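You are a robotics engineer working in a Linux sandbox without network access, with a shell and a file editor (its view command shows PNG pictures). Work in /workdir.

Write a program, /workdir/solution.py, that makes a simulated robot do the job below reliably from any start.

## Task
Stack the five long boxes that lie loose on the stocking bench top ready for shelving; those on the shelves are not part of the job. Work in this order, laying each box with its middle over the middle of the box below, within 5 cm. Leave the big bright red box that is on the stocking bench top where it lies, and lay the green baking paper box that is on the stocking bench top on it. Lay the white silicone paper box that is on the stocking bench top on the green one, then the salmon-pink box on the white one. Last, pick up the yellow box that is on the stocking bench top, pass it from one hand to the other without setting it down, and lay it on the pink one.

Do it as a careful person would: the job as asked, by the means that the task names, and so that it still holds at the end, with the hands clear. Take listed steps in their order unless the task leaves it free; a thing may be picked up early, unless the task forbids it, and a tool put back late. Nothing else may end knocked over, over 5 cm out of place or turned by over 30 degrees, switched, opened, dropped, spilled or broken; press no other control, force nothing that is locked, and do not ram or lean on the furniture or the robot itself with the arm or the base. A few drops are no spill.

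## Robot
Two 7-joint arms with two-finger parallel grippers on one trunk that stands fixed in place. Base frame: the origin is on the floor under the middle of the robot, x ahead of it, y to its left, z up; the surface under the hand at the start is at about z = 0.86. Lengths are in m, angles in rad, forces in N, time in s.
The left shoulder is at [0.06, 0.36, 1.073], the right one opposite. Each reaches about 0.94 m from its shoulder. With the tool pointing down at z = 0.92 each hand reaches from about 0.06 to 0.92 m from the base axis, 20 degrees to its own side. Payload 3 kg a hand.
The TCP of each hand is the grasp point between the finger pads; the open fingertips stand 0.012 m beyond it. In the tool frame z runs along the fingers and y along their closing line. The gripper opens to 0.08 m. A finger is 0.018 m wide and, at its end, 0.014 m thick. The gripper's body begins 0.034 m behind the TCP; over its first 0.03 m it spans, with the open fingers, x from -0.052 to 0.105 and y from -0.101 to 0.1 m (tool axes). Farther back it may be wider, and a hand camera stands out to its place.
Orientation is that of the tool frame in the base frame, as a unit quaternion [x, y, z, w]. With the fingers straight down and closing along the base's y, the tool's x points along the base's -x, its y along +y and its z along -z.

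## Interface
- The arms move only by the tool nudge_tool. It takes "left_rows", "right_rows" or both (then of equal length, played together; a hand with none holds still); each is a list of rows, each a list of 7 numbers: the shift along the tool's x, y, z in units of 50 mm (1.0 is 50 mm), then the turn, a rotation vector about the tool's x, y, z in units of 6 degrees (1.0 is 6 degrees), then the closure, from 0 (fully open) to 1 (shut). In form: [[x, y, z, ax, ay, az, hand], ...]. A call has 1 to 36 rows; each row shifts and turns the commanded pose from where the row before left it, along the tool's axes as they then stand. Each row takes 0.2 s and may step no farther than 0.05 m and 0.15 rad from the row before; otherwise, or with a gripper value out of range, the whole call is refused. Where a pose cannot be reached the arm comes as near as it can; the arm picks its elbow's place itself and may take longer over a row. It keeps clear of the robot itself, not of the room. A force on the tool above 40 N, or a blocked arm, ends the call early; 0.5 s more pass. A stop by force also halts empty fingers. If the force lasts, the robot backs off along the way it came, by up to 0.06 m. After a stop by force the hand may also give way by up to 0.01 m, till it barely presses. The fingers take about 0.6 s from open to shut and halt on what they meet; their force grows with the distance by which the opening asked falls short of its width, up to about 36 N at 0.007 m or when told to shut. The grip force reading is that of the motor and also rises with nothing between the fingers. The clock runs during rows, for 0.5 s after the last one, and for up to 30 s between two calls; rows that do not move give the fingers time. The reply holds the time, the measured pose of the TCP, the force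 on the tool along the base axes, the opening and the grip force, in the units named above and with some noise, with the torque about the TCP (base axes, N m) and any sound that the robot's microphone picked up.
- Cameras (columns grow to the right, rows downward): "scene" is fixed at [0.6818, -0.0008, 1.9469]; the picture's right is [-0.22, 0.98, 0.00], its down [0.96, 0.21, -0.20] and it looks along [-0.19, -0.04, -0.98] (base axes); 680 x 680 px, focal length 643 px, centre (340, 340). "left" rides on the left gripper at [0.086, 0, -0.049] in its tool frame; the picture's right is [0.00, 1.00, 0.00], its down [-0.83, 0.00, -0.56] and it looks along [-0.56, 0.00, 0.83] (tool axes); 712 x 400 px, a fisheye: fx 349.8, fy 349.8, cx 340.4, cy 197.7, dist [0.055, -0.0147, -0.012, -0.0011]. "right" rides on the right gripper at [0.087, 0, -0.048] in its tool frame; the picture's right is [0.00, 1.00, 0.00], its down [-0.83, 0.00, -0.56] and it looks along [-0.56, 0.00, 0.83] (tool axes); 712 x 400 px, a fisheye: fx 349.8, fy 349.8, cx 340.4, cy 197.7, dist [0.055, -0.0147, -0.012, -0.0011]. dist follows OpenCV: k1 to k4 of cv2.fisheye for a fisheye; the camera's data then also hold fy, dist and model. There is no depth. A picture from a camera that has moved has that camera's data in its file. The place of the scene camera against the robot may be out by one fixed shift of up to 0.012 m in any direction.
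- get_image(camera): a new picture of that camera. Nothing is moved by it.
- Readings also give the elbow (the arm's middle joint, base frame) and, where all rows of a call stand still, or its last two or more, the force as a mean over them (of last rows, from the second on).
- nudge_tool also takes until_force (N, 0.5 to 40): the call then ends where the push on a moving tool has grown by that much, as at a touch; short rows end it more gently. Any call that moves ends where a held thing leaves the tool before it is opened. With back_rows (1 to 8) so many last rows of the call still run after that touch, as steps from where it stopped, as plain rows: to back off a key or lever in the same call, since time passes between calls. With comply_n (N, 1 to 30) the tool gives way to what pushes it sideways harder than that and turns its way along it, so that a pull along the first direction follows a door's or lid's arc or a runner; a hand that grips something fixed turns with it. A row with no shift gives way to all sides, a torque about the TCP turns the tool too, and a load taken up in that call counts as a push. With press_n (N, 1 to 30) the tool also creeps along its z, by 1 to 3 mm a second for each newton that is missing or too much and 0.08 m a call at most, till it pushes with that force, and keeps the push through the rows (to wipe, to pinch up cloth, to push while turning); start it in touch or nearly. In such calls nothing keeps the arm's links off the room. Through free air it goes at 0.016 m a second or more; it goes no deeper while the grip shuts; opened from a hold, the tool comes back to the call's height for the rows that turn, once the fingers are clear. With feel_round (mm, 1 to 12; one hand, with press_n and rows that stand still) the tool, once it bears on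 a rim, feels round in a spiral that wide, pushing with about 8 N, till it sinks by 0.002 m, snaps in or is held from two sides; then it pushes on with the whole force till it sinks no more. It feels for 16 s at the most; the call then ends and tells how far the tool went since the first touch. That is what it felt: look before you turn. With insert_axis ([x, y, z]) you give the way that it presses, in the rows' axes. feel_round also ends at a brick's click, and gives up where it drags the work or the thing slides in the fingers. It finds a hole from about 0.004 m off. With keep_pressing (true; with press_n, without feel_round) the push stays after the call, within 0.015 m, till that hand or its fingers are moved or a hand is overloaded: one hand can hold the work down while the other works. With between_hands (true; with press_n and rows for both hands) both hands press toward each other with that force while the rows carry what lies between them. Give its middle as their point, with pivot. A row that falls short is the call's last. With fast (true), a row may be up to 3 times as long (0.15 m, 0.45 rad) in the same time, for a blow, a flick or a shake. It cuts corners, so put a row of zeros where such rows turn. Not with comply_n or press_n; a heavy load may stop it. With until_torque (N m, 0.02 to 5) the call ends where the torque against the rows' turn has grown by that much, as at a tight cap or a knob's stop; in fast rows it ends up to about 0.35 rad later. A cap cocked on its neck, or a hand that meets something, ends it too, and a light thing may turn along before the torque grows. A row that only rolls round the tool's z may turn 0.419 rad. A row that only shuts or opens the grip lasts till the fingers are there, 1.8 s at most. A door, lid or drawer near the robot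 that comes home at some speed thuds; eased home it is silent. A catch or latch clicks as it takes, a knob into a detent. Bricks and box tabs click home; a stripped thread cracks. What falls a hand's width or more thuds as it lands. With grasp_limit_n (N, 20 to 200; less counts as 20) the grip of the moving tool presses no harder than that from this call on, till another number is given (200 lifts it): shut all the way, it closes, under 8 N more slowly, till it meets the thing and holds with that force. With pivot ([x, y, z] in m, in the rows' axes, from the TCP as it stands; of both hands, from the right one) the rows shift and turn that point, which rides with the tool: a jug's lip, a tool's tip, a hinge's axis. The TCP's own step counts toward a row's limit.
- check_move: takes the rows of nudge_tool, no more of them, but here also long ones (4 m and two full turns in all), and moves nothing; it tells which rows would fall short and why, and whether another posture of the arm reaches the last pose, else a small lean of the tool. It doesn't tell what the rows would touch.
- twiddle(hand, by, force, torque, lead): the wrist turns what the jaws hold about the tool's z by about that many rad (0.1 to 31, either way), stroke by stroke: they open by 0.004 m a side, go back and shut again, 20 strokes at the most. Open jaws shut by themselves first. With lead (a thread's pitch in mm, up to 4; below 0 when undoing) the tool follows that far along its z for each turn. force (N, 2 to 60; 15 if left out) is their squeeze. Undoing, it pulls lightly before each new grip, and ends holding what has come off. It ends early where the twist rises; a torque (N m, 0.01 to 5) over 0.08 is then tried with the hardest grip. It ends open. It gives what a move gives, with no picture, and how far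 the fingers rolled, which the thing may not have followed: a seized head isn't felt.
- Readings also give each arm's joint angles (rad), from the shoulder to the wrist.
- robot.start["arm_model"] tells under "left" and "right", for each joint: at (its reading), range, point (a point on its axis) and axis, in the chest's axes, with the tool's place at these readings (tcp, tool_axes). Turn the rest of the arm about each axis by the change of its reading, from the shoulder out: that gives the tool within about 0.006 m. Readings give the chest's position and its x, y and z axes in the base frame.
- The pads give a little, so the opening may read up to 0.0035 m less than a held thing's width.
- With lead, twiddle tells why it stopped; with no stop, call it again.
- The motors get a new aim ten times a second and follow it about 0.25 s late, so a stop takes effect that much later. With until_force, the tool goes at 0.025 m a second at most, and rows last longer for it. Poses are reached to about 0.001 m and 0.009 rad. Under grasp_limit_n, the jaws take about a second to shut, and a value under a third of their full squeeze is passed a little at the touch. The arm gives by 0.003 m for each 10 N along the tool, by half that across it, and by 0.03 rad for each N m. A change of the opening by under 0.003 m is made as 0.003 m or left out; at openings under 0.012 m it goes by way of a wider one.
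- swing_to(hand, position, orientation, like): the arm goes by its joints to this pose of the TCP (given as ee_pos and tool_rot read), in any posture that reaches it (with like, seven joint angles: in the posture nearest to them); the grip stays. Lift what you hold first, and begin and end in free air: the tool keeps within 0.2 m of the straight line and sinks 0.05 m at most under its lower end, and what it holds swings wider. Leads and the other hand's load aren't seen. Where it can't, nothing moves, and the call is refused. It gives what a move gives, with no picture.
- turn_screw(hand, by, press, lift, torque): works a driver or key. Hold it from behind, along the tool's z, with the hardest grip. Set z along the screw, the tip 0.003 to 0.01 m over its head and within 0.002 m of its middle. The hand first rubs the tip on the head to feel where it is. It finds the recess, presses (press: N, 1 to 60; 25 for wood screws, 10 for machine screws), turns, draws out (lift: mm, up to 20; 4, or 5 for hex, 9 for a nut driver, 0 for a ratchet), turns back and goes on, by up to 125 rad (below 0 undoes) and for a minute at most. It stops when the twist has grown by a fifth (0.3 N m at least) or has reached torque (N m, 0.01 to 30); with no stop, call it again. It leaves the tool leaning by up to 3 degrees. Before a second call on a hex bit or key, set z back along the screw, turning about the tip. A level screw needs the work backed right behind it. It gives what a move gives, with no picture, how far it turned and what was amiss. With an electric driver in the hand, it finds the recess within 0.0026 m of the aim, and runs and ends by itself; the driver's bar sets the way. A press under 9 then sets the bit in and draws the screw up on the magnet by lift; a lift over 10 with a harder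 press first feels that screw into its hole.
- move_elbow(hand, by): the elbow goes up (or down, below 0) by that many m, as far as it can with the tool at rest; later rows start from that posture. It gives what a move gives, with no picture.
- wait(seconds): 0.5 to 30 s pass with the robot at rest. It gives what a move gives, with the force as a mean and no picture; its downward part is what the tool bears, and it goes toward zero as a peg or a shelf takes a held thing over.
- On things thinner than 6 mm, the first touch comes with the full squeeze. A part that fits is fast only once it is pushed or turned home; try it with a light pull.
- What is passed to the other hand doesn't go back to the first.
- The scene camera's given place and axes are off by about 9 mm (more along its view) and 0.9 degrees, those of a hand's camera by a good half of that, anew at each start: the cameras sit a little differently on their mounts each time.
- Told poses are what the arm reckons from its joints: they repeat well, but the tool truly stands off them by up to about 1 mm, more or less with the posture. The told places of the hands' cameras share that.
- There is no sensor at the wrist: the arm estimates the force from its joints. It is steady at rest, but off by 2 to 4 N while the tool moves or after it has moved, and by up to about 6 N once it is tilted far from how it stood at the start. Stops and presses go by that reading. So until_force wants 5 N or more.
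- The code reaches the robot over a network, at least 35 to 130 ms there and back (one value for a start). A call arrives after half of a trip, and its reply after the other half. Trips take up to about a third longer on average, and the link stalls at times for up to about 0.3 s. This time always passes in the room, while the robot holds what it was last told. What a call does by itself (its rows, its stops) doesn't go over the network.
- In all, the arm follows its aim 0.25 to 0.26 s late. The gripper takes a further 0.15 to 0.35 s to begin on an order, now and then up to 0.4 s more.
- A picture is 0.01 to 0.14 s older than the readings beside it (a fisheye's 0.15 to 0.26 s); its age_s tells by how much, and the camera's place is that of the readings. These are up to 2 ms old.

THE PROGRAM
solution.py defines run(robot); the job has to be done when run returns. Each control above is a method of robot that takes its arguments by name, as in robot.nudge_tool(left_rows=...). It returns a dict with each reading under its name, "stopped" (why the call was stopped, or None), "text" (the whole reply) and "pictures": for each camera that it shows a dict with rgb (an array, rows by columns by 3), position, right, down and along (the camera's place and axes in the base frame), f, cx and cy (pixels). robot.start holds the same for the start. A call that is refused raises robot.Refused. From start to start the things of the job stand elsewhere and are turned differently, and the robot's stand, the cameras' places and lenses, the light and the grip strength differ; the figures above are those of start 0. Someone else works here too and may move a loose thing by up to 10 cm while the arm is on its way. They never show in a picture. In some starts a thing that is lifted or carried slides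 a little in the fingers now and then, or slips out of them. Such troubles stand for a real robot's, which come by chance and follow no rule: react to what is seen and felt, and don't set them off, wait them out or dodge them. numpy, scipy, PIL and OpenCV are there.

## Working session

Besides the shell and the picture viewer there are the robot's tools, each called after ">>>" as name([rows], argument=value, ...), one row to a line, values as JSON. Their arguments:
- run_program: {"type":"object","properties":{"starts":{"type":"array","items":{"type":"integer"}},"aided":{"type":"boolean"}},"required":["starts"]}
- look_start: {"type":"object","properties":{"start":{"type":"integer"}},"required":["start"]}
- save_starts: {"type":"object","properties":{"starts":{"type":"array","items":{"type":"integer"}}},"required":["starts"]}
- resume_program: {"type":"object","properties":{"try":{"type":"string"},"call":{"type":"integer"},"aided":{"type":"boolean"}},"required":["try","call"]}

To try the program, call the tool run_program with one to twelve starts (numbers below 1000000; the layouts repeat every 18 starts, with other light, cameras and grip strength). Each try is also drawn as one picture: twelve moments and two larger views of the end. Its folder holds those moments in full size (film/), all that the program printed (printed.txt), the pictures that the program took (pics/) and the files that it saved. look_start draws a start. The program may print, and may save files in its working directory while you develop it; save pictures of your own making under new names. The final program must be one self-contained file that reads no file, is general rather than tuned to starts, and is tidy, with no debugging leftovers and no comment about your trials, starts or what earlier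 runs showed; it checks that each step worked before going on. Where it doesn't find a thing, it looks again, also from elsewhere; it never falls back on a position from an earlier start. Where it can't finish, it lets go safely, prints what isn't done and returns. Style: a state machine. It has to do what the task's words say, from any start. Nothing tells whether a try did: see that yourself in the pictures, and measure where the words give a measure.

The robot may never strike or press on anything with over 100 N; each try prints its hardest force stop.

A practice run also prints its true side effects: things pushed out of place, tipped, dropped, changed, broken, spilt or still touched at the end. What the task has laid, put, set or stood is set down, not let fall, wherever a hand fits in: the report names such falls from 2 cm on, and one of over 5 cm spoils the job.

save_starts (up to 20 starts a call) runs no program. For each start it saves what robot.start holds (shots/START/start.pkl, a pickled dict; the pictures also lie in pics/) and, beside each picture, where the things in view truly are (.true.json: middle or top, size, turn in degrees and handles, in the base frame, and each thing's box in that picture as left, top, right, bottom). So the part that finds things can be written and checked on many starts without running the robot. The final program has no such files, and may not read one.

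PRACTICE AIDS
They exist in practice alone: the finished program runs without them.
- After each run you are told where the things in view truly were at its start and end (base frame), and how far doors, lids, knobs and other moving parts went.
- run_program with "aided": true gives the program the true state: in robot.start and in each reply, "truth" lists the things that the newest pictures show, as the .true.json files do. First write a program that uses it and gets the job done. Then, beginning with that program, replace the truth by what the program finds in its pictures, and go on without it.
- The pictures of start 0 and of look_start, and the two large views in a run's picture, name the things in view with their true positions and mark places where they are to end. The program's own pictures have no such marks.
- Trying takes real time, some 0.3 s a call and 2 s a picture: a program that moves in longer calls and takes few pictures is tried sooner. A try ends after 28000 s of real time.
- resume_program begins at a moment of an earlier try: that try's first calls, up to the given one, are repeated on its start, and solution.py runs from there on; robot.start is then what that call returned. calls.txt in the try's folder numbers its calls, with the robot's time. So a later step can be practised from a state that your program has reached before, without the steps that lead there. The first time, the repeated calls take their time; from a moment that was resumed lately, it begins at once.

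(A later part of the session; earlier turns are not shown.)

>>> run_program(starts=[412,413,414,415,416,417,418,419,420,421,422,423])

```text
start 412: the program ran to its end; ended at 171 s after 105 calls; force stops 0; side effects: none; picture: runs/048_start412/film.png
truly, at the start (base frame, m): baking paper box middle [0.41, -0.116, 0.889], turned -90.0 degrees; zip bag box middle [0.524, -0.139, 0.891], turned 99.0 degrees; silicone paper box middle [0.694, -0.262, 0.885], turned 74.0 degrees; kitchen foil box middle [0.655, 0.23, 0.888], turned -90.0 degrees; cling film box middle [0.445, 0.262, 0.885], turned -63.0 degrees; front carton flap middle [0.794, 0.205, 1.007], turned to 128.0 degrees (shut 0.0, open 150.0); delivery note middle [0.61, 0.42, 0.86], turned -94.0 degrees; rubber stamp middle [0.73, 0.415, 0.899], turned -82.0 degrees; handle bag roll middle [0.879, 0.207, 0.935], turned -90.0 degrees; handle bag roll middle [0.852, 0.207, 0.89], turned -90.0 degrees
truly, at the end (base frame, m): baking paper box middle [0.524, -0.139, 0.95], turned -81.0 degrees; zip bag box middle [0.524, -0.139, 0.891], turned 99.0 degrees; silicone paper box middle [0.522, -0.139, 1.004], turned 99.0 degrees; kitchen foil box middle [0.52, -0.14, 1.057], turned -81.0 degrees; cling film box middle [0.522, -0.138, 1.109], turned -81.0 degrees; ink pad middle [0.42, 0.55, 0.868], turned -90.0 degrees; sponge middle [0.42, 0.7, 0.876]; delivery note middle [0.61, 0.42, 0.86], turned -94.0 degrees
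truly, parts that move: front carton flap turns from 0 (shut) to 150 (open) degrees: 128 at the start, 128 to 128 on the way, 128 at the end; right carton flap turns from 0 (shut) to 150 (open) degrees: 112 at the start, 112 to 112 on the way, 112 at the end; left carton flap turns from 0 (shut) to 150 (open) degrees: 108 at the start, 108 to 108 on the way, 108 at the end; clear key slides from 0 (shut) to 4 (open) mm: -0 at the start, -0 to -0 on the way, -0 at the end; print key slides from 0 (shut) to 4 (open) mm: -0 at the start, -0 to -0 on the way, -0 at the end; station power switch turns from -12 (shut) to 12 (open) degrees: 12 at the start, 12 to 12 on the way, 12 at the end
The five boxes are stacked.

start 413: the program ran to its end; ended at 218 s after 125 calls; force stops 0; side effects: none; picture: runs/048_start413/film.png
truly, at the start (base frame, m): baking paper box middle [0.392, -0.181, 0.889], turned 79.0 degrees; zip bag box middle [0.587, -0.253, 0.891], turned 105.0 degrees; silicone paper box middle [0.74, -0.195, 0.885], turned -78.0 degrees; kitchen foil box middle [0.655, 0.23, 0.888], turned -90.0 degrees; cling film box middle [0.469, 0.269, 0.885], turned -79.0 degrees; front carton flap middle [0.794, 0.205, 1.007], turned to 128.0 degrees (shut 0.0, open 150.0); right carton flap middle [0.905, 0.031, 1.01], turned to 112.0 degrees (shut 0.0, open 150.0); handle bag roll middle [0.879, 0.207, 0.935], turned -90.0 degrees; handle bag roll middle [0.852, 0.207, 0.89], turned -90.0 degrees; open carton middle [0.905, 0.205, 0.916], turned -90.0 degrees; handle bag roll middle [0.931, 0.205, 0.935], turned -90.0 degrees; handle bag roll middle [0.905, 0.205, 0.89], turned -90.0 degrees; rubber stamp middle [0.73, 0.415,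 0.899], turned -82.0 degrees; delivery note middle [0.61, 0.42, 0.86], turned -94.0 degrees; left carton flap middle [0.905, 0.376, 1.011], turned to 108.0 degrees (shut 0.0, open 150.0); back carton flap middle [1.0, 0.205, 1.016], turned to 102.0 degrees (shut 0.0, open 150.0)
truly, at the end (base frame, m): baking paper box middle [0.589, -0.254, 0.95], turned 105.0 degrees; zip bag box middle [0.587, -0.253, 0.891], turned 105.0 degrees; silicone paper box middle [0.589, -0.251, 1.004], turned -76.0 degrees; kitchen foil box middle [0.586, -0.249, 1.057], turned -75.0 degrees; cling film box middle [0.59, -0.251, 1.109], turned -76.0 degrees; ink pad middle [0.42, 0.55, 0.868], turned -90.0 degrees; sponge middle [0.42, 0.7, 0.876]; delivery note middle [0.611, 0.42, 0.86], turned -94.0 degrees
truly, parts that move: front carton flap turns from 0 (shut) to 150 (open) degrees: 128 at the start, 128 to 128 on the way, 128 at the end; right carton flap turns from 0 (shut) to 150 (open) degrees: 112 at the start, 112 to 112 on the way, 112 at the end; left carton flap turns from 0 (shut) to 150 (open) degrees: 108 at the start, 108 to 108 on the way, 108 at the end; back carton flap turns from 0 (shut) to 150 (open) degrees: 102 at the start, 102 to 102 on the way, 102 at the end; clear key slides from 0 (shut) to 4 (open) mm: -0 at the start, -0 to -0 on the way, -0 at the end; print key slides from 0 (shut) to 4 (open) mm: -0 at the start, -0 to -0 on the way, -0 at the end; station power switch turns from -12 (shut) to 12 (open) degrees: 12 at the start, 12 to 12 on the way, 12 at the end
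Setback in aim: the right hand did not get there: stopped in row 6 (right hand): the held thing left the tool; the commanded pose is now the measured one
The five boxes are stacked.

start 414: the program ran to its end; ended at 242 s after 141 calls; force stops 0; side effects: none; picture: runs/048_start414/film.png
truly, at the start (base frame, m): baking paper box middle [0.465, -0.147, 0.889], turned -93.0 degrees; zip bag box middle [0.67, -0.251, 0.891], turned 78.0 degrees; silicone paper box middle [0.832, -0.12, 0.885], turned -97.0 degrees; kitchen foil box middle [0.755, 0.23, 0.888], turned -90.0 degrees; cling film box middle [0.525, 0.251, 0.885], turned 77.0 degrees; front carton flap middle [0.894, 0.205, 1.007], turned to 128.0 degrees (shut 0.0, open 150.0); delivery note middle [0.71, 0.42, 0.86], turned -94.0 degrees; rubber stamp middle [0.83, 0.415, 0.899], turned -82.0 degrees; ink pad middle [0.52, 0.55, 0.868], turned -90.0 degrees
truly, at the end (base frame, m): baking paper box middle [0.672, -0.243, 0.951], turned -101.0 degrees; zip bag box middle [0.67, -0.251, 0.891], turned 78.0 degrees; silicone paper box middle [0.673, -0.244, 1.004], turned -101.0 degrees; kitchen foil box middle [0.673, -0.243, 1.057], turned -101.0 degrees; cling film box middle [0.673, -0.24, 1.109], turned 79.0 degrees; ink pad middle [0.52, 0.55, 0.868], turned -90.0 degrees; sponge middle [0.52, 0.7, 0.876]
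truly, parts that move: front carton flap turns from 0 (shut) to 150 (open) degrees: 128 at the start, 128 to 128.1 on the way, 128.1 at the end; right carton flap turns from 0 (shut) to 150 (open) degrees: 112 at the start, 112 to 112 on the way, 112 at the end; right cupboard door turns from 0 (shut) to 105 (open) degrees: 0 at the start, 0 to 0 on the way, 0 at the end; left carton flap turns from 0 (shut) to 150 (open) degrees: 108 at the start, 108 to 108 on the way, 108 at the end; clear key slides from 0 (shut) to 4 (open) mm: -0 at the start, -0 to -0 on the way, -0 at the end; print key slides from 0 (shut) to 4 (open) mm: -0 at the start, -0 to -0 on the way, -0 at the end
The five boxes are stacked.

start 415: the program ran to its end; ended at 216 s after 124 calls; force stops 0; side effects: none; picture: runs/048_start415/film.png
truly, at the start (base frame, m): baking paper box middle [0.413, -0.263, 0.889], turned -94.0 degrees; zip bag box middle [0.566, -0.36, 0.891], turned 94.0 degrees; silicone paper box middle [0.709, -0.268, 0.885], turned -87.0 degrees; kitchen foil box middle [0.705, 0.18, 0.888], turned -90.0 degrees; cling film box middle [0.467, 0.108, 0.885], turned 7.0 degrees; front carton flap middle [0.844, 0.155, 1.007], turned to 128.0 degrees (shut 0.0, open 150.0); handle bag roll middle [0.929, 0.157, 0.935], turned -90.0 degrees; right carton flap middle [0.955, -0.019, 1.01], turned to 112.0 degrees (shut 0.0, open 150.0); handle bag roll middle [0.902, 0.157, 0.89], turned -90.0 degrees; delivery note middle [0.66, 0.37, 0.86], turned -94.0 degrees; rubber stamp middle [0.78, 0.365, 0.899], turned -82.0 degrees; open carton middle [0.955, 0.155, 0.916], turned -90.0 degrees; handle bag roll middle [0.981, 0.155, 0.935],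 turned -90.0 degrees; left carton flap middle [0.955, 0.326, 1.011], turned to 108.0 degrees (shut 0.0, open 150.0); back carton flap middle [1.05, 0.155, 1.016], turned to 102.0 degrees (shut 0.0, open 150.0)
truly, at the end (base frame, m): baking paper box middle [0.568, -0.359, 0.95], turned -86.0 degrees; zip bag box middle [0.566, -0.36, 0.891], turned 94.0 degrees; silicone paper box middle [0.567, -0.361, 1.004], turned -86.0 degrees; kitchen foil box middle [0.566, -0.359, 1.057], turned -86.0 degrees; cling film box middle [0.564, -0.352, 1.109], turned 94.0 degrees; sponge middle [0.47, 0.65, 0.876]; ink pad middle [0.47, 0.5, 0.868], turned -90.0 degrees
truly, parts that move: front carton flap turns from 0 (shut) to 150 (open) degrees: 128 at the start, 128 to 128 on the way, 128 at the end; right carton flap turns from 0 (shut) to 150 (open) degrees: 112 at the start, 112 to 112 on the way, 112 at the end; left carton flap turns from 0 (shut) to 150 (open) degrees: 108 at the start, 108 to 108 on the way, 108 at the end; back carton flap turns from 0 (shut) to 150 (open) degrees: 102 at the start, 102 to 102 on the way, 102 at the end; clear key slides from 0 (shut) to 4 (open) mm: -0 at the start, -0 to -0 on the way, -0 at the end; station power switch turns from -12 (shut) to 12 (open) degrees: 12 at the start, 12 to 12 on the way, 12 at the end
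The five boxes are stacked.

start 416: the program ran to its end; ended at 181 s after 105 calls; force stops 0; side effects: none; picture: runs/048_start416/film.png
truly, at the start (base frame, m): baking paper box middle [0.528, 0.048, 0.889], turned 3.0 degrees; zip bag box middle [0.591, -0.198, 0.891], turned 102.0 degrees; silicone paper box middle [0.78, -0.118, 0.885], turned -88.0 degrees; kitchen foil box middle [0.705, 0.28, 0.888], turned -90.0 degrees; cling film box middle [0.509, 0.205, 0.885], turned -29.0 degrees; front carton flap middle [0.844, 0.255, 1.007], turned to 128.0 degrees (shut 0.0, open 150.0); delivery note middle [0.66, 0.47, 0.86], turned -94.0 degrees; rubber stamp middle [0.78, 0.465, 0.899], turned -82.0 degrees; ink pad middle [0.47, 0.6, 0.868], turned -90.0 degrees; handle bag roll middle [0.902, 0.257, 0.89], turned -90.0 degrees; handle bag roll middle [0.929, 0.257, 0.935], turned -90.0 degrees; left carton flap middle [0.955, 0.426, 1.011], turned to 108.0 degrees (shut 0.0, open 150.0); clear key middle [0.843, 0.554, 0.901], slid to -0.0 (shut 0.0, open 0.004); open carton middle [0.955, 0.255, 0.916], turned -90.0 degrees; handle bag roll middle [0.955, 0.255, 0.89], turned -90.0 degrees; small bag roll middle [0.96, -0.385, 0.886], turned 1.0 degrees
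truly, at the end (base frame, m): baking paper box middle [0.592, -0.197, 0.951], turned -78.0 degrees; zip bag box middle [0.591, -0.198, 0.891], turned 102.0 degrees; silicone paper box middle [0.592, -0.196, 1.004], turned -78.0 degrees; kitchen foil box middle [0.591, -0.193, 1.057], turned -78.0 degrees; cling film box middle [0.589, -0.191, 1.109], turned -78.0 degrees; ink pad middle [0.47, 0.6, 0.868], turned -90.0 degrees; sponge middle [0.47, 0.75, 0.876]
truly, parts that move: front carton flap turns from 0 (shut) to 150 (open) degrees: 128 at the start, 128 to 128 on the way, 128 at the end; left carton flap turns from 0 (shut) to 150 (open) degrees: 108 at the start, 108 to 108 on the way, 108 at the end; clear key slides from 0 (shut) to 4 (open) mm: -0 at the start, -0 to -0 on the way, -0 at the end; right carton flap turns from 0 (shut) to 150 (open) degrees: 112 at the start, 112 to 112 on the way, 112 at the end
The five boxes are stacked.

start 417: the program ran to its end; ended at 239 s after 141 calls; force stops 0; side effects: none; picture: runs/048_start417/film.png
truly, at the start (base frame, m): baking paper box middle [0.487, -0.232, 0.889], turned -66.0 degrees; zip bag box middle [0.684, -0.181, 0.891], turned 88.0 degrees; silicone paper box middle [0.79, -0.2, 0.885], turned -90.0 degrees; kitchen foil box middle [0.755, 0.18, 0.888], turned -90.0 degrees; cling film box middle [0.499, 0.217, 0.885], turned 107.0 degrees; front carton flap middle [0.894, 0.155, 1.007], turned to 128.0 degrees (shut 0.0, open 150.0); delivery note middle [0.71, 0.37, 0.86], turned -94.0 degrees
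truly, at the end (base frame, m): baking paper box middle [0.685, -0.18, 0.951], turned -93.0 degrees; zip bag box middle [0.684, -0.181, 0.891], turned 88.0 degrees; silicone paper box middle [0.684, -0.179, 1.004], turned -93.0 degrees; kitchen foil box middle [0.684, -0.178, 1.057], turned -93.0 degrees; cling film box middle [0.683, -0.177, 1.109], turned 87.0 degrees; sponge middle [0.52, 0.65, 0.876]; ink pad middle [0.52, 0.5, 0.868], turned -90.0 degrees
truly, parts that move: front carton flap turns from 0 (shut) to 150 (open) degrees: 128 at the start, 128 to 128 on the way, 128 at the end; right carton flap turns from 0 (shut) to 150 (open) degrees: 112 at the start, 112 to 112 on the way, 112 at the end; right cupboard door turns from 0 (shut) to 105 (open) degrees: 0 at the start, 0 to 0 on the way, 0 at the end; left carton flap turns from 0 (shut) to 150 (open) degrees: 108 at the start, 108 to 108 on the way, 108 at the end; clear key slides from 0 (shut) to 4 (open) mm: -0 at the start, -0 to -0 on the way, -0 at the end
The five boxes are stacked.

start 418: the program ran to its end; ended at 170 s after 105 calls; force stops 0; side effects: none; picture: runs/048_start418/film.png
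truly, at the start (base frame, m): baking paper box middle [0.506, -0.39, 0.889], turned -89.0 degrees; zip bag box middle [0.672, -0.485, 0.891], turned 98.0 degrees; silicone paper box middle [0.8, -0.183, 0.885], turned -88.0 degrees; kitchen foil box middle [0.705, 0.08, 0.888], turned -90.0 degrees; cling film box middle [0.413, 0.172, 0.885], turned -95.0 degrees
truly, at the end (base frame, m): baking paper box middle [0.674, -0.487, 0.951], turned -82.0 degrees; zip bag box middle [0.672, -0.485, 0.891], turned 98.0 degrees; silicone paper box middle [0.673, -0.485, 1.004], turned -82.0 degrees; kitchen foil box middle [0.672, -0.486, 1.057], turned -82.0 degrees; cling film box middle [0.671, -0.486, 1.109], turned -82.0 degrees; sponge middle [0.47, 0.55, 0.876]; ink pad middle [0.47, 0.4, 0.868], turned -90.0 degrees
truly, parts that move: right cupboard door turns from 0 (shut) to 105 (open) degrees: 0 at the start, 0 to 0 on the way, 0 at the end; right carton flap turns from 0 (shut) to 150 (open) degrees: 112 at the start, 112 to 112 on the way, 112 at the end; front carton flap turns from 0 (shut) to 150 (open) degrees: 128 at the start, 128 to 128 on the way, 128 at the end; back carton flap turns from 0 (shut) to 150 (open) degrees: 102 at the start, 102 to 102 on the way, 102 at the end; left carton flap turns from 0 (shut) to 150 (open) degrees: 108 at the start, 108 to 108 on the way, 108 at the end; clear key slides from 0 (shut) to 4 (open) mm: -0 at the start, -0 to -0 on the way, -0 at the end; top bench drawer slides from 0 (shut) to 400 (open) mm: 0 at the start, 0 to 0 on the way, 0 at the end; middle bench drawer slides from 0 (shut) to 400 (open) mm: 0 at the start, 0 to 0 on the way, 0 at the end
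The five boxes are stacked.

start 419: the program ran to its end; ended at 177 s after 105 calls; force stops 0; side effects: none; picture: runs/048_start419/film.png
truly, at the start (base frame, m): baking paper box middle [0.447, -0.324, 0.889], turned 110.0 degrees; zip bag box middle [0.593, -0.29, 0.891], turned -90.0 degrees; silicone paper box middle [0.759, -0.269, 0.885], turned 89.0 degrees; kitchen foil box middle [0.705, 0.08, 0.888], turned -90.0 degrees; cling film box middle [0.498, 0.028, 0.885], turned -40.0 degrees
truly, at the end (base frame, m): baking paper box middle [0.594, -0.289, 0.951], turned 90.0 degrees; zip bag box middle [0.593, -0.29, 0.891], turned -90.0 degrees; silicone paper box middle [0.593, -0.287, 1.004], turned 90.0 degrees; kitchen foil box middle [0.594, -0.285, 1.057], turned -90.0 degrees; cling film box middle [0.594, -0.283, 1.109], turned -90.0 degrees; sponge middle [0.47, 0.55, 0.876]; ink pad middle [0.47, 0.4, 0.868], turned -90.0 degrees
truly, parts that move: right carton flap turns from 0 (shut) to 150 (open) degrees: 112 at the start, 112 to 112 on the way, 112 at the end; front carton flap turns from 0 (shut) to 150 (open) degrees: 128 at the start, 128 to 128 on the way, 128 at the end; left carton flap turns from 0 (shut) to 150 (open) degrees: 108 at the start, 108 to 108 on the way, 108 at the end; clear key slides from 0 (shut) to 4 (open) mm: -0 at the start, -0 to -0 on the way, -0 at the end; print key slides from 0 (shut) to 4 (open) mm: -0 at the start, -0 to -0 on the way, -0 at the end; kitchen scale tare button slides from 0 (shut) to 2 (open) mm: -0 at the start, -0 to -0 on the way, -0 at the end
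The five boxes are stacked.

start 420: the program ran to its end; ended at 171 s after 105 calls; force stops 0; side effects: none; picture: runs/048_start420/film.png
truly, at the start (base frame, m): baking paper box middle [0.437, -0.3, 0.889], turned 86.0 degrees; zip bag box middle [0.643, -0.29, 0.891], turned -90.0 degrees; silicone paper box middle [0.81, -0.329, 0.885], turned -105.0 degrees; kitchen foil box middle [0.755, 0.08, 0.888], turned -90.0 degrees; cling film box middle [0.531, 0.171, 0.885], turned -73.0 degrees; front carton flap middle [0.894, 0.055, 1.007], turned to 128.0 degrees (shut 0.0, open 150.0); delivery note middle [0.71, 0.27, 0.86], turned -94.0 degrees; rubber stamp middle [0.83, 0.265, 0.899], turned -82.0 degrees; ink pad middle [0.52, 0.4, 0.868], turned -90.0 degrees; handle bag roll middle [0.952, 0.057, 0.89], turned -90.0 degrees; handle bag roll middle [0.979, 0.057, 0.935], turned -90.0 degrees; left carton flap middle [1.005, 0.226, 1.011], turned to 108.0 degrees (shut 0.0, open 150.0); clear key middle [0.893, 0.354, 0.901], slid to -0.0 (shut 0.0, open 0.004)
truly, at the end (base frame, m): baking paper box middle [0.644, -0.289, 0.95], turned 90.0 degrees; zip bag box middle [0.643, -0.29, 0.891], turned -90.0 degrees; silicone paper box middle [0.644, -0.287, 1.004], turned -90.0 degrees; kitchen foil box middle [0.643, -0.289, 1.057], turned -90.0 degrees; cling film box middle [0.642, -0.288, 1.109], turned -90.0 degrees; sponge middle [0.52, 0.55, 0.876]; ink pad middle [0.52, 0.4, 0.868], turned -90.0 degrees
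truly, parts that move: front carton flap turns from 0 (shut) to 150 (open) degrees: 128 at the start, 128 to 128 on the way, 128 at the end; left carton flap turns from 0 (shut) to 150 (open) degrees: 108 at the start, 108 to 108 on the way, 108 at the end; clear key slides from 0 (shut) to 4 (open) mm: -0 at the start, -0 to -0 on the way, -0 at the end; right cupboard door turns from 0 (shut) to 105 (open) degrees: 0 at the start, 0 to 0 on the way, 0 at the end; right carton flap turns from 0 (shut) to 150 (open) degrees: 112 at the start, 112 to 112 on the way, 112 at the end; station power switch turns from -12 (shut) to 12 (open) degrees: 12 at the start, 12 to 12 on the way, 12 at the end; top bench drawer slides from 0 (shut) to 400 (open) mm: 0 at the start, 0 to 0 on the way, 0 at the end; print key slides from 0 (shut) to 4 (open) mm: -0 at the start, -0 to -0 on the way, -0 at the end
The five boxes are stacked.

start 421: the program ran to its end; ended at 205 s after 122 calls; force stops 0; side effects: none; picture: runs/048_start421/film.png
truly, at the start (base frame, m): baking paper box middle [0.397, -0.354, 0.889], turned -89.0 degrees; zip bag box middle [0.543, -0.29, 0.891], turned -90.0 degrees; silicone paper box middle [0.645, -0.387, 0.885], turned 101.0 degrees; kitchen foil box middle [0.655, 0.08, 0.888], turned -90.0 degrees; cling film box middle [0.444, 0.012, 0.885], turned -178.0 degrees; front carton flap middle [0.794, 0.055, 1.007], turned to 128.0 degrees (shut 0.0, open 150.0); handle bag roll middle [0.879, 0.057, 0.935], turned -90.0 degrees; handle bag roll middle [0.852, 0.057, 0.89], turned -90.0 degrees; delivery note middle [0.61, 0.27, 0.86], turned -94.0 degrees; rubber stamp middle [0.73, 0.265, 0.899], turned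 -82.0 degrees; right carton flap middle [0.905, -0.119, 1.01], turned to 112.0 degrees (shut 0.0, open 150.0); open carton middle [0.905, 0.055, 0.916], turned -90.0 degrees; handle bag roll middle [0.905, 0.055, 0.89], turned -90.0 degrees; handle bag roll middle [0.931, 0.055, 0.935], turned -90.0 degrees; left carton flap middle [0.905, 0.226, 1.011], turned to 108.0 degrees (shut 0.0, open 150.0); back carton flap middle [1.0, 0.055, 1.016], turned to 102.0 degrees (shut 0.0, open 150.0)
truly, at the end (base frame, m): baking paper box middle [0.543, -0.291, 0.95], turned -90.0 degrees; zip bag box middle [0.543, -0.29, 0.891], turned -90.0 degrees; silicone paper box middle [0.543, -0.293, 1.004], turned 90.0 degrees; kitchen foil box middle [0.542, -0.294, 1.057], turned -90.0 degrees; cling film box middle [0.542, -0.297, 1.109], turned -90.0 degrees; sponge middle [0.42, 0.55, 0.876]; ink pad middle [0.42, 0.4, 0.868], turned -90.0 degrees; kitchen scale middle [0.655, 0.605, 0.869], turned 0.0 degrees
truly, parts that move: front carton flap turns from 0 (shut) to 150 (open) degrees: 128 at the start, 128 to 128 on the way, 128 at the end; right carton flap turns from 0 (shut) to 150 (open) degrees: 112 at the start, 112 to 112 on the way, 112 at the end; left carton flap turns from 0 (shut) to 150 (open) degrees: 108 at the start, 108 to 108 on the way, 108 at the end; back carton flap turns from 0 (shut) to 150 (open) degrees: 102 at the start, 102 to 102 on the way, 102 at the end; clear key slides from 0 (shut) to 4 (open) mm: -0 at the start, -0 to -0 on the way, -0 at the end; print key slides from 0 (shut) to 4 (open) mm: -0 at the start, -0 to -0 on the way, -0 at the end
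The five boxes are stacked.

start 422: the program ran to its end; ended at 188 s after 106 calls; force stops 0; side effects: none; picture: runs/048_start422/film.png
truly, at the start (base frame, m): baking paper box middle [0.454, -0.048, 0.889], turned -96.0 degrees; zip bag box middle [0.659, -0.098, 0.891], turned -109.0 degrees; silicone paper box middle [0.824, -0.125, 0.885], turned 102.0 degrees; kitchen foil box middle [0.755, 0.28, 0.888], turned -90.0 degrees; cling film box middle [0.477, 0.332, 0.885], turned -69.0 degrees; delivery note middle [0.71, 0.47, 0.86], turned -94.0 degrees; front carton flap middle [0.894, 0.255, 1.007], turned to 128.0 degrees (shut 0.0, open 150.0); ink pad middle [0.52, 0.6, 0.868], turned -90.0 degrees; rubber stamp middle [0.83, 0.465, 0.899], turned -82.0 degrees
truly, at the end (base frame, m): baking paper box middle [0.661, -0.097, 0.95], turned -109.0 degrees; zip bag box middle [0.659, -0.098, 0.891], turned -109.0 degrees; silicone paper box middle [0.662, -0.097, 1.004], turned 72.0 degrees; kitchen foil box middle [0.66, -0.092, 1.056], turned -108.0 degrees; cling film box middle [0.66, -0.089, 1.109], turned -108.0 degrees; ink pad middle [0.52, 0.6, 0.868], turned -90.0 degrees; sponge middle [0.52, 0.75, 0.876]
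truly, parts that move: front carton flap turns from 0 (shut) to 150 (open) degrees: 128 at the start, 128 to 128 on the way, 128 at the end; right cupboard door turns from 0 (shut) to 105 (open) degrees: 0 at the start, 0 to 0 on the way, 0 at the end; right carton flap turns from 0 (shut) to 150 (open) degrees: 112 at the start, 112 to 112 on the way, 112 at the end; left carton flap turns from 0 (shut) to 150 (open) degrees: 108 at the start, 108 to 108 on the way, 108 at the end; clear key slides from 0 (shut) to 4 (open) mm: -0 at the start, -0 to -0 on the way, -0 at the end
The five boxes are stacked.

start 423: the program ran to its end; ended at 181 s after 105 calls; force stops 0; side effects: none; picture: runs/048_start423/film.png
truly, at the start (base frame, m): baking paper box middle [0.434, -0.414, 0.889], turned 84.0 degrees; zip bag box middle [0.551, -0.31, 0.891], turned -94.0 degrees; silicone paper box middle [0.736, -0.342, 0.885], turned -92.0 degrees; kitchen foil box middle [0.755, 0.08, 0.888], turned -90.0 degrees; cling film box middle [0.504, 0.144, 0.885], turned -82.0 degrees; front carton flap middle [0.894, 0.055, 1.007], turned to 128.0 degrees (shut 0.0, open 150.0)
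truly, at the end (base frame, m): baking paper box middle [0.551, -0.311, 0.95], turned 86.0 degrees; zip bag box middle [0.551, -0.31, 0.891], turned -94.0 degrees; silicone paper box middle [0.551, -0.312, 1.004], turned -94.0 degrees; kitchen foil box middle [0.551, -0.311, 1.057], turned -94.0 degrees; cling film box middle [0.551, -0.312, 1.109], turned -94.0 degrees; sponge middle [0.52, 0.55, 0.876]; ink pad middle [0.52, 0.4, 0.868], turned -90.0 degrees
truly, parts that move: front carton flap turns from 0 (shut) to 150 (open) degrees: 128 at the start, 128 to 128 on the way, 128 at the end; right cupboard door turns from 0 (shut) to 105 (open) degrees: 0 at the start, 0 to 0 on the way, 0 at the end; right carton flap turns from 0 (shut) to 150 (open) degrees: 112 at the start, 112 to 112 on the way, 112 at the end; left carton flap turns from 0 (shut) to 150 (open) degrees: 108 at the start, 108 to 108 on the way, 108 at the end; clear key slides from 0 (shut) to 4 (open) mm: -0 at the start, -0 to -0 on the way, -0 at the end; top bench drawer slides from 0 (shut) to 400 (open) mm: 0 at the start, 0 to 0 on the way, 0 at the end; print key slides from 0 (shut) to 4 (open) mm: -0 at the start, -0 to -0 on the way, -0 at the end; station power switch turns from -12 (shut) to 12 (open) degrees: 12 at the start, 12 to 12 on the way, 12 at the end
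The five boxes are stacked.
```

```bash
cd /workdir && md5sum solution.py dev/solution_v3.py && ls runs | tail -15 && wc -l solution.py
```

```text
323b34eaff6d3c5d03b7eefb82b96777  solution.py
323b34eaff6d3c5d03b7eefb82b96777  dev/solution_v3.py
047_start311
047_start313
047_start317
048_start412
048_start413
048_start414
048_start415
048_start416
048_start417
048_start418
048_start419
048_start420
048_start421
048_start422
048_start423
1900 solution.py
```

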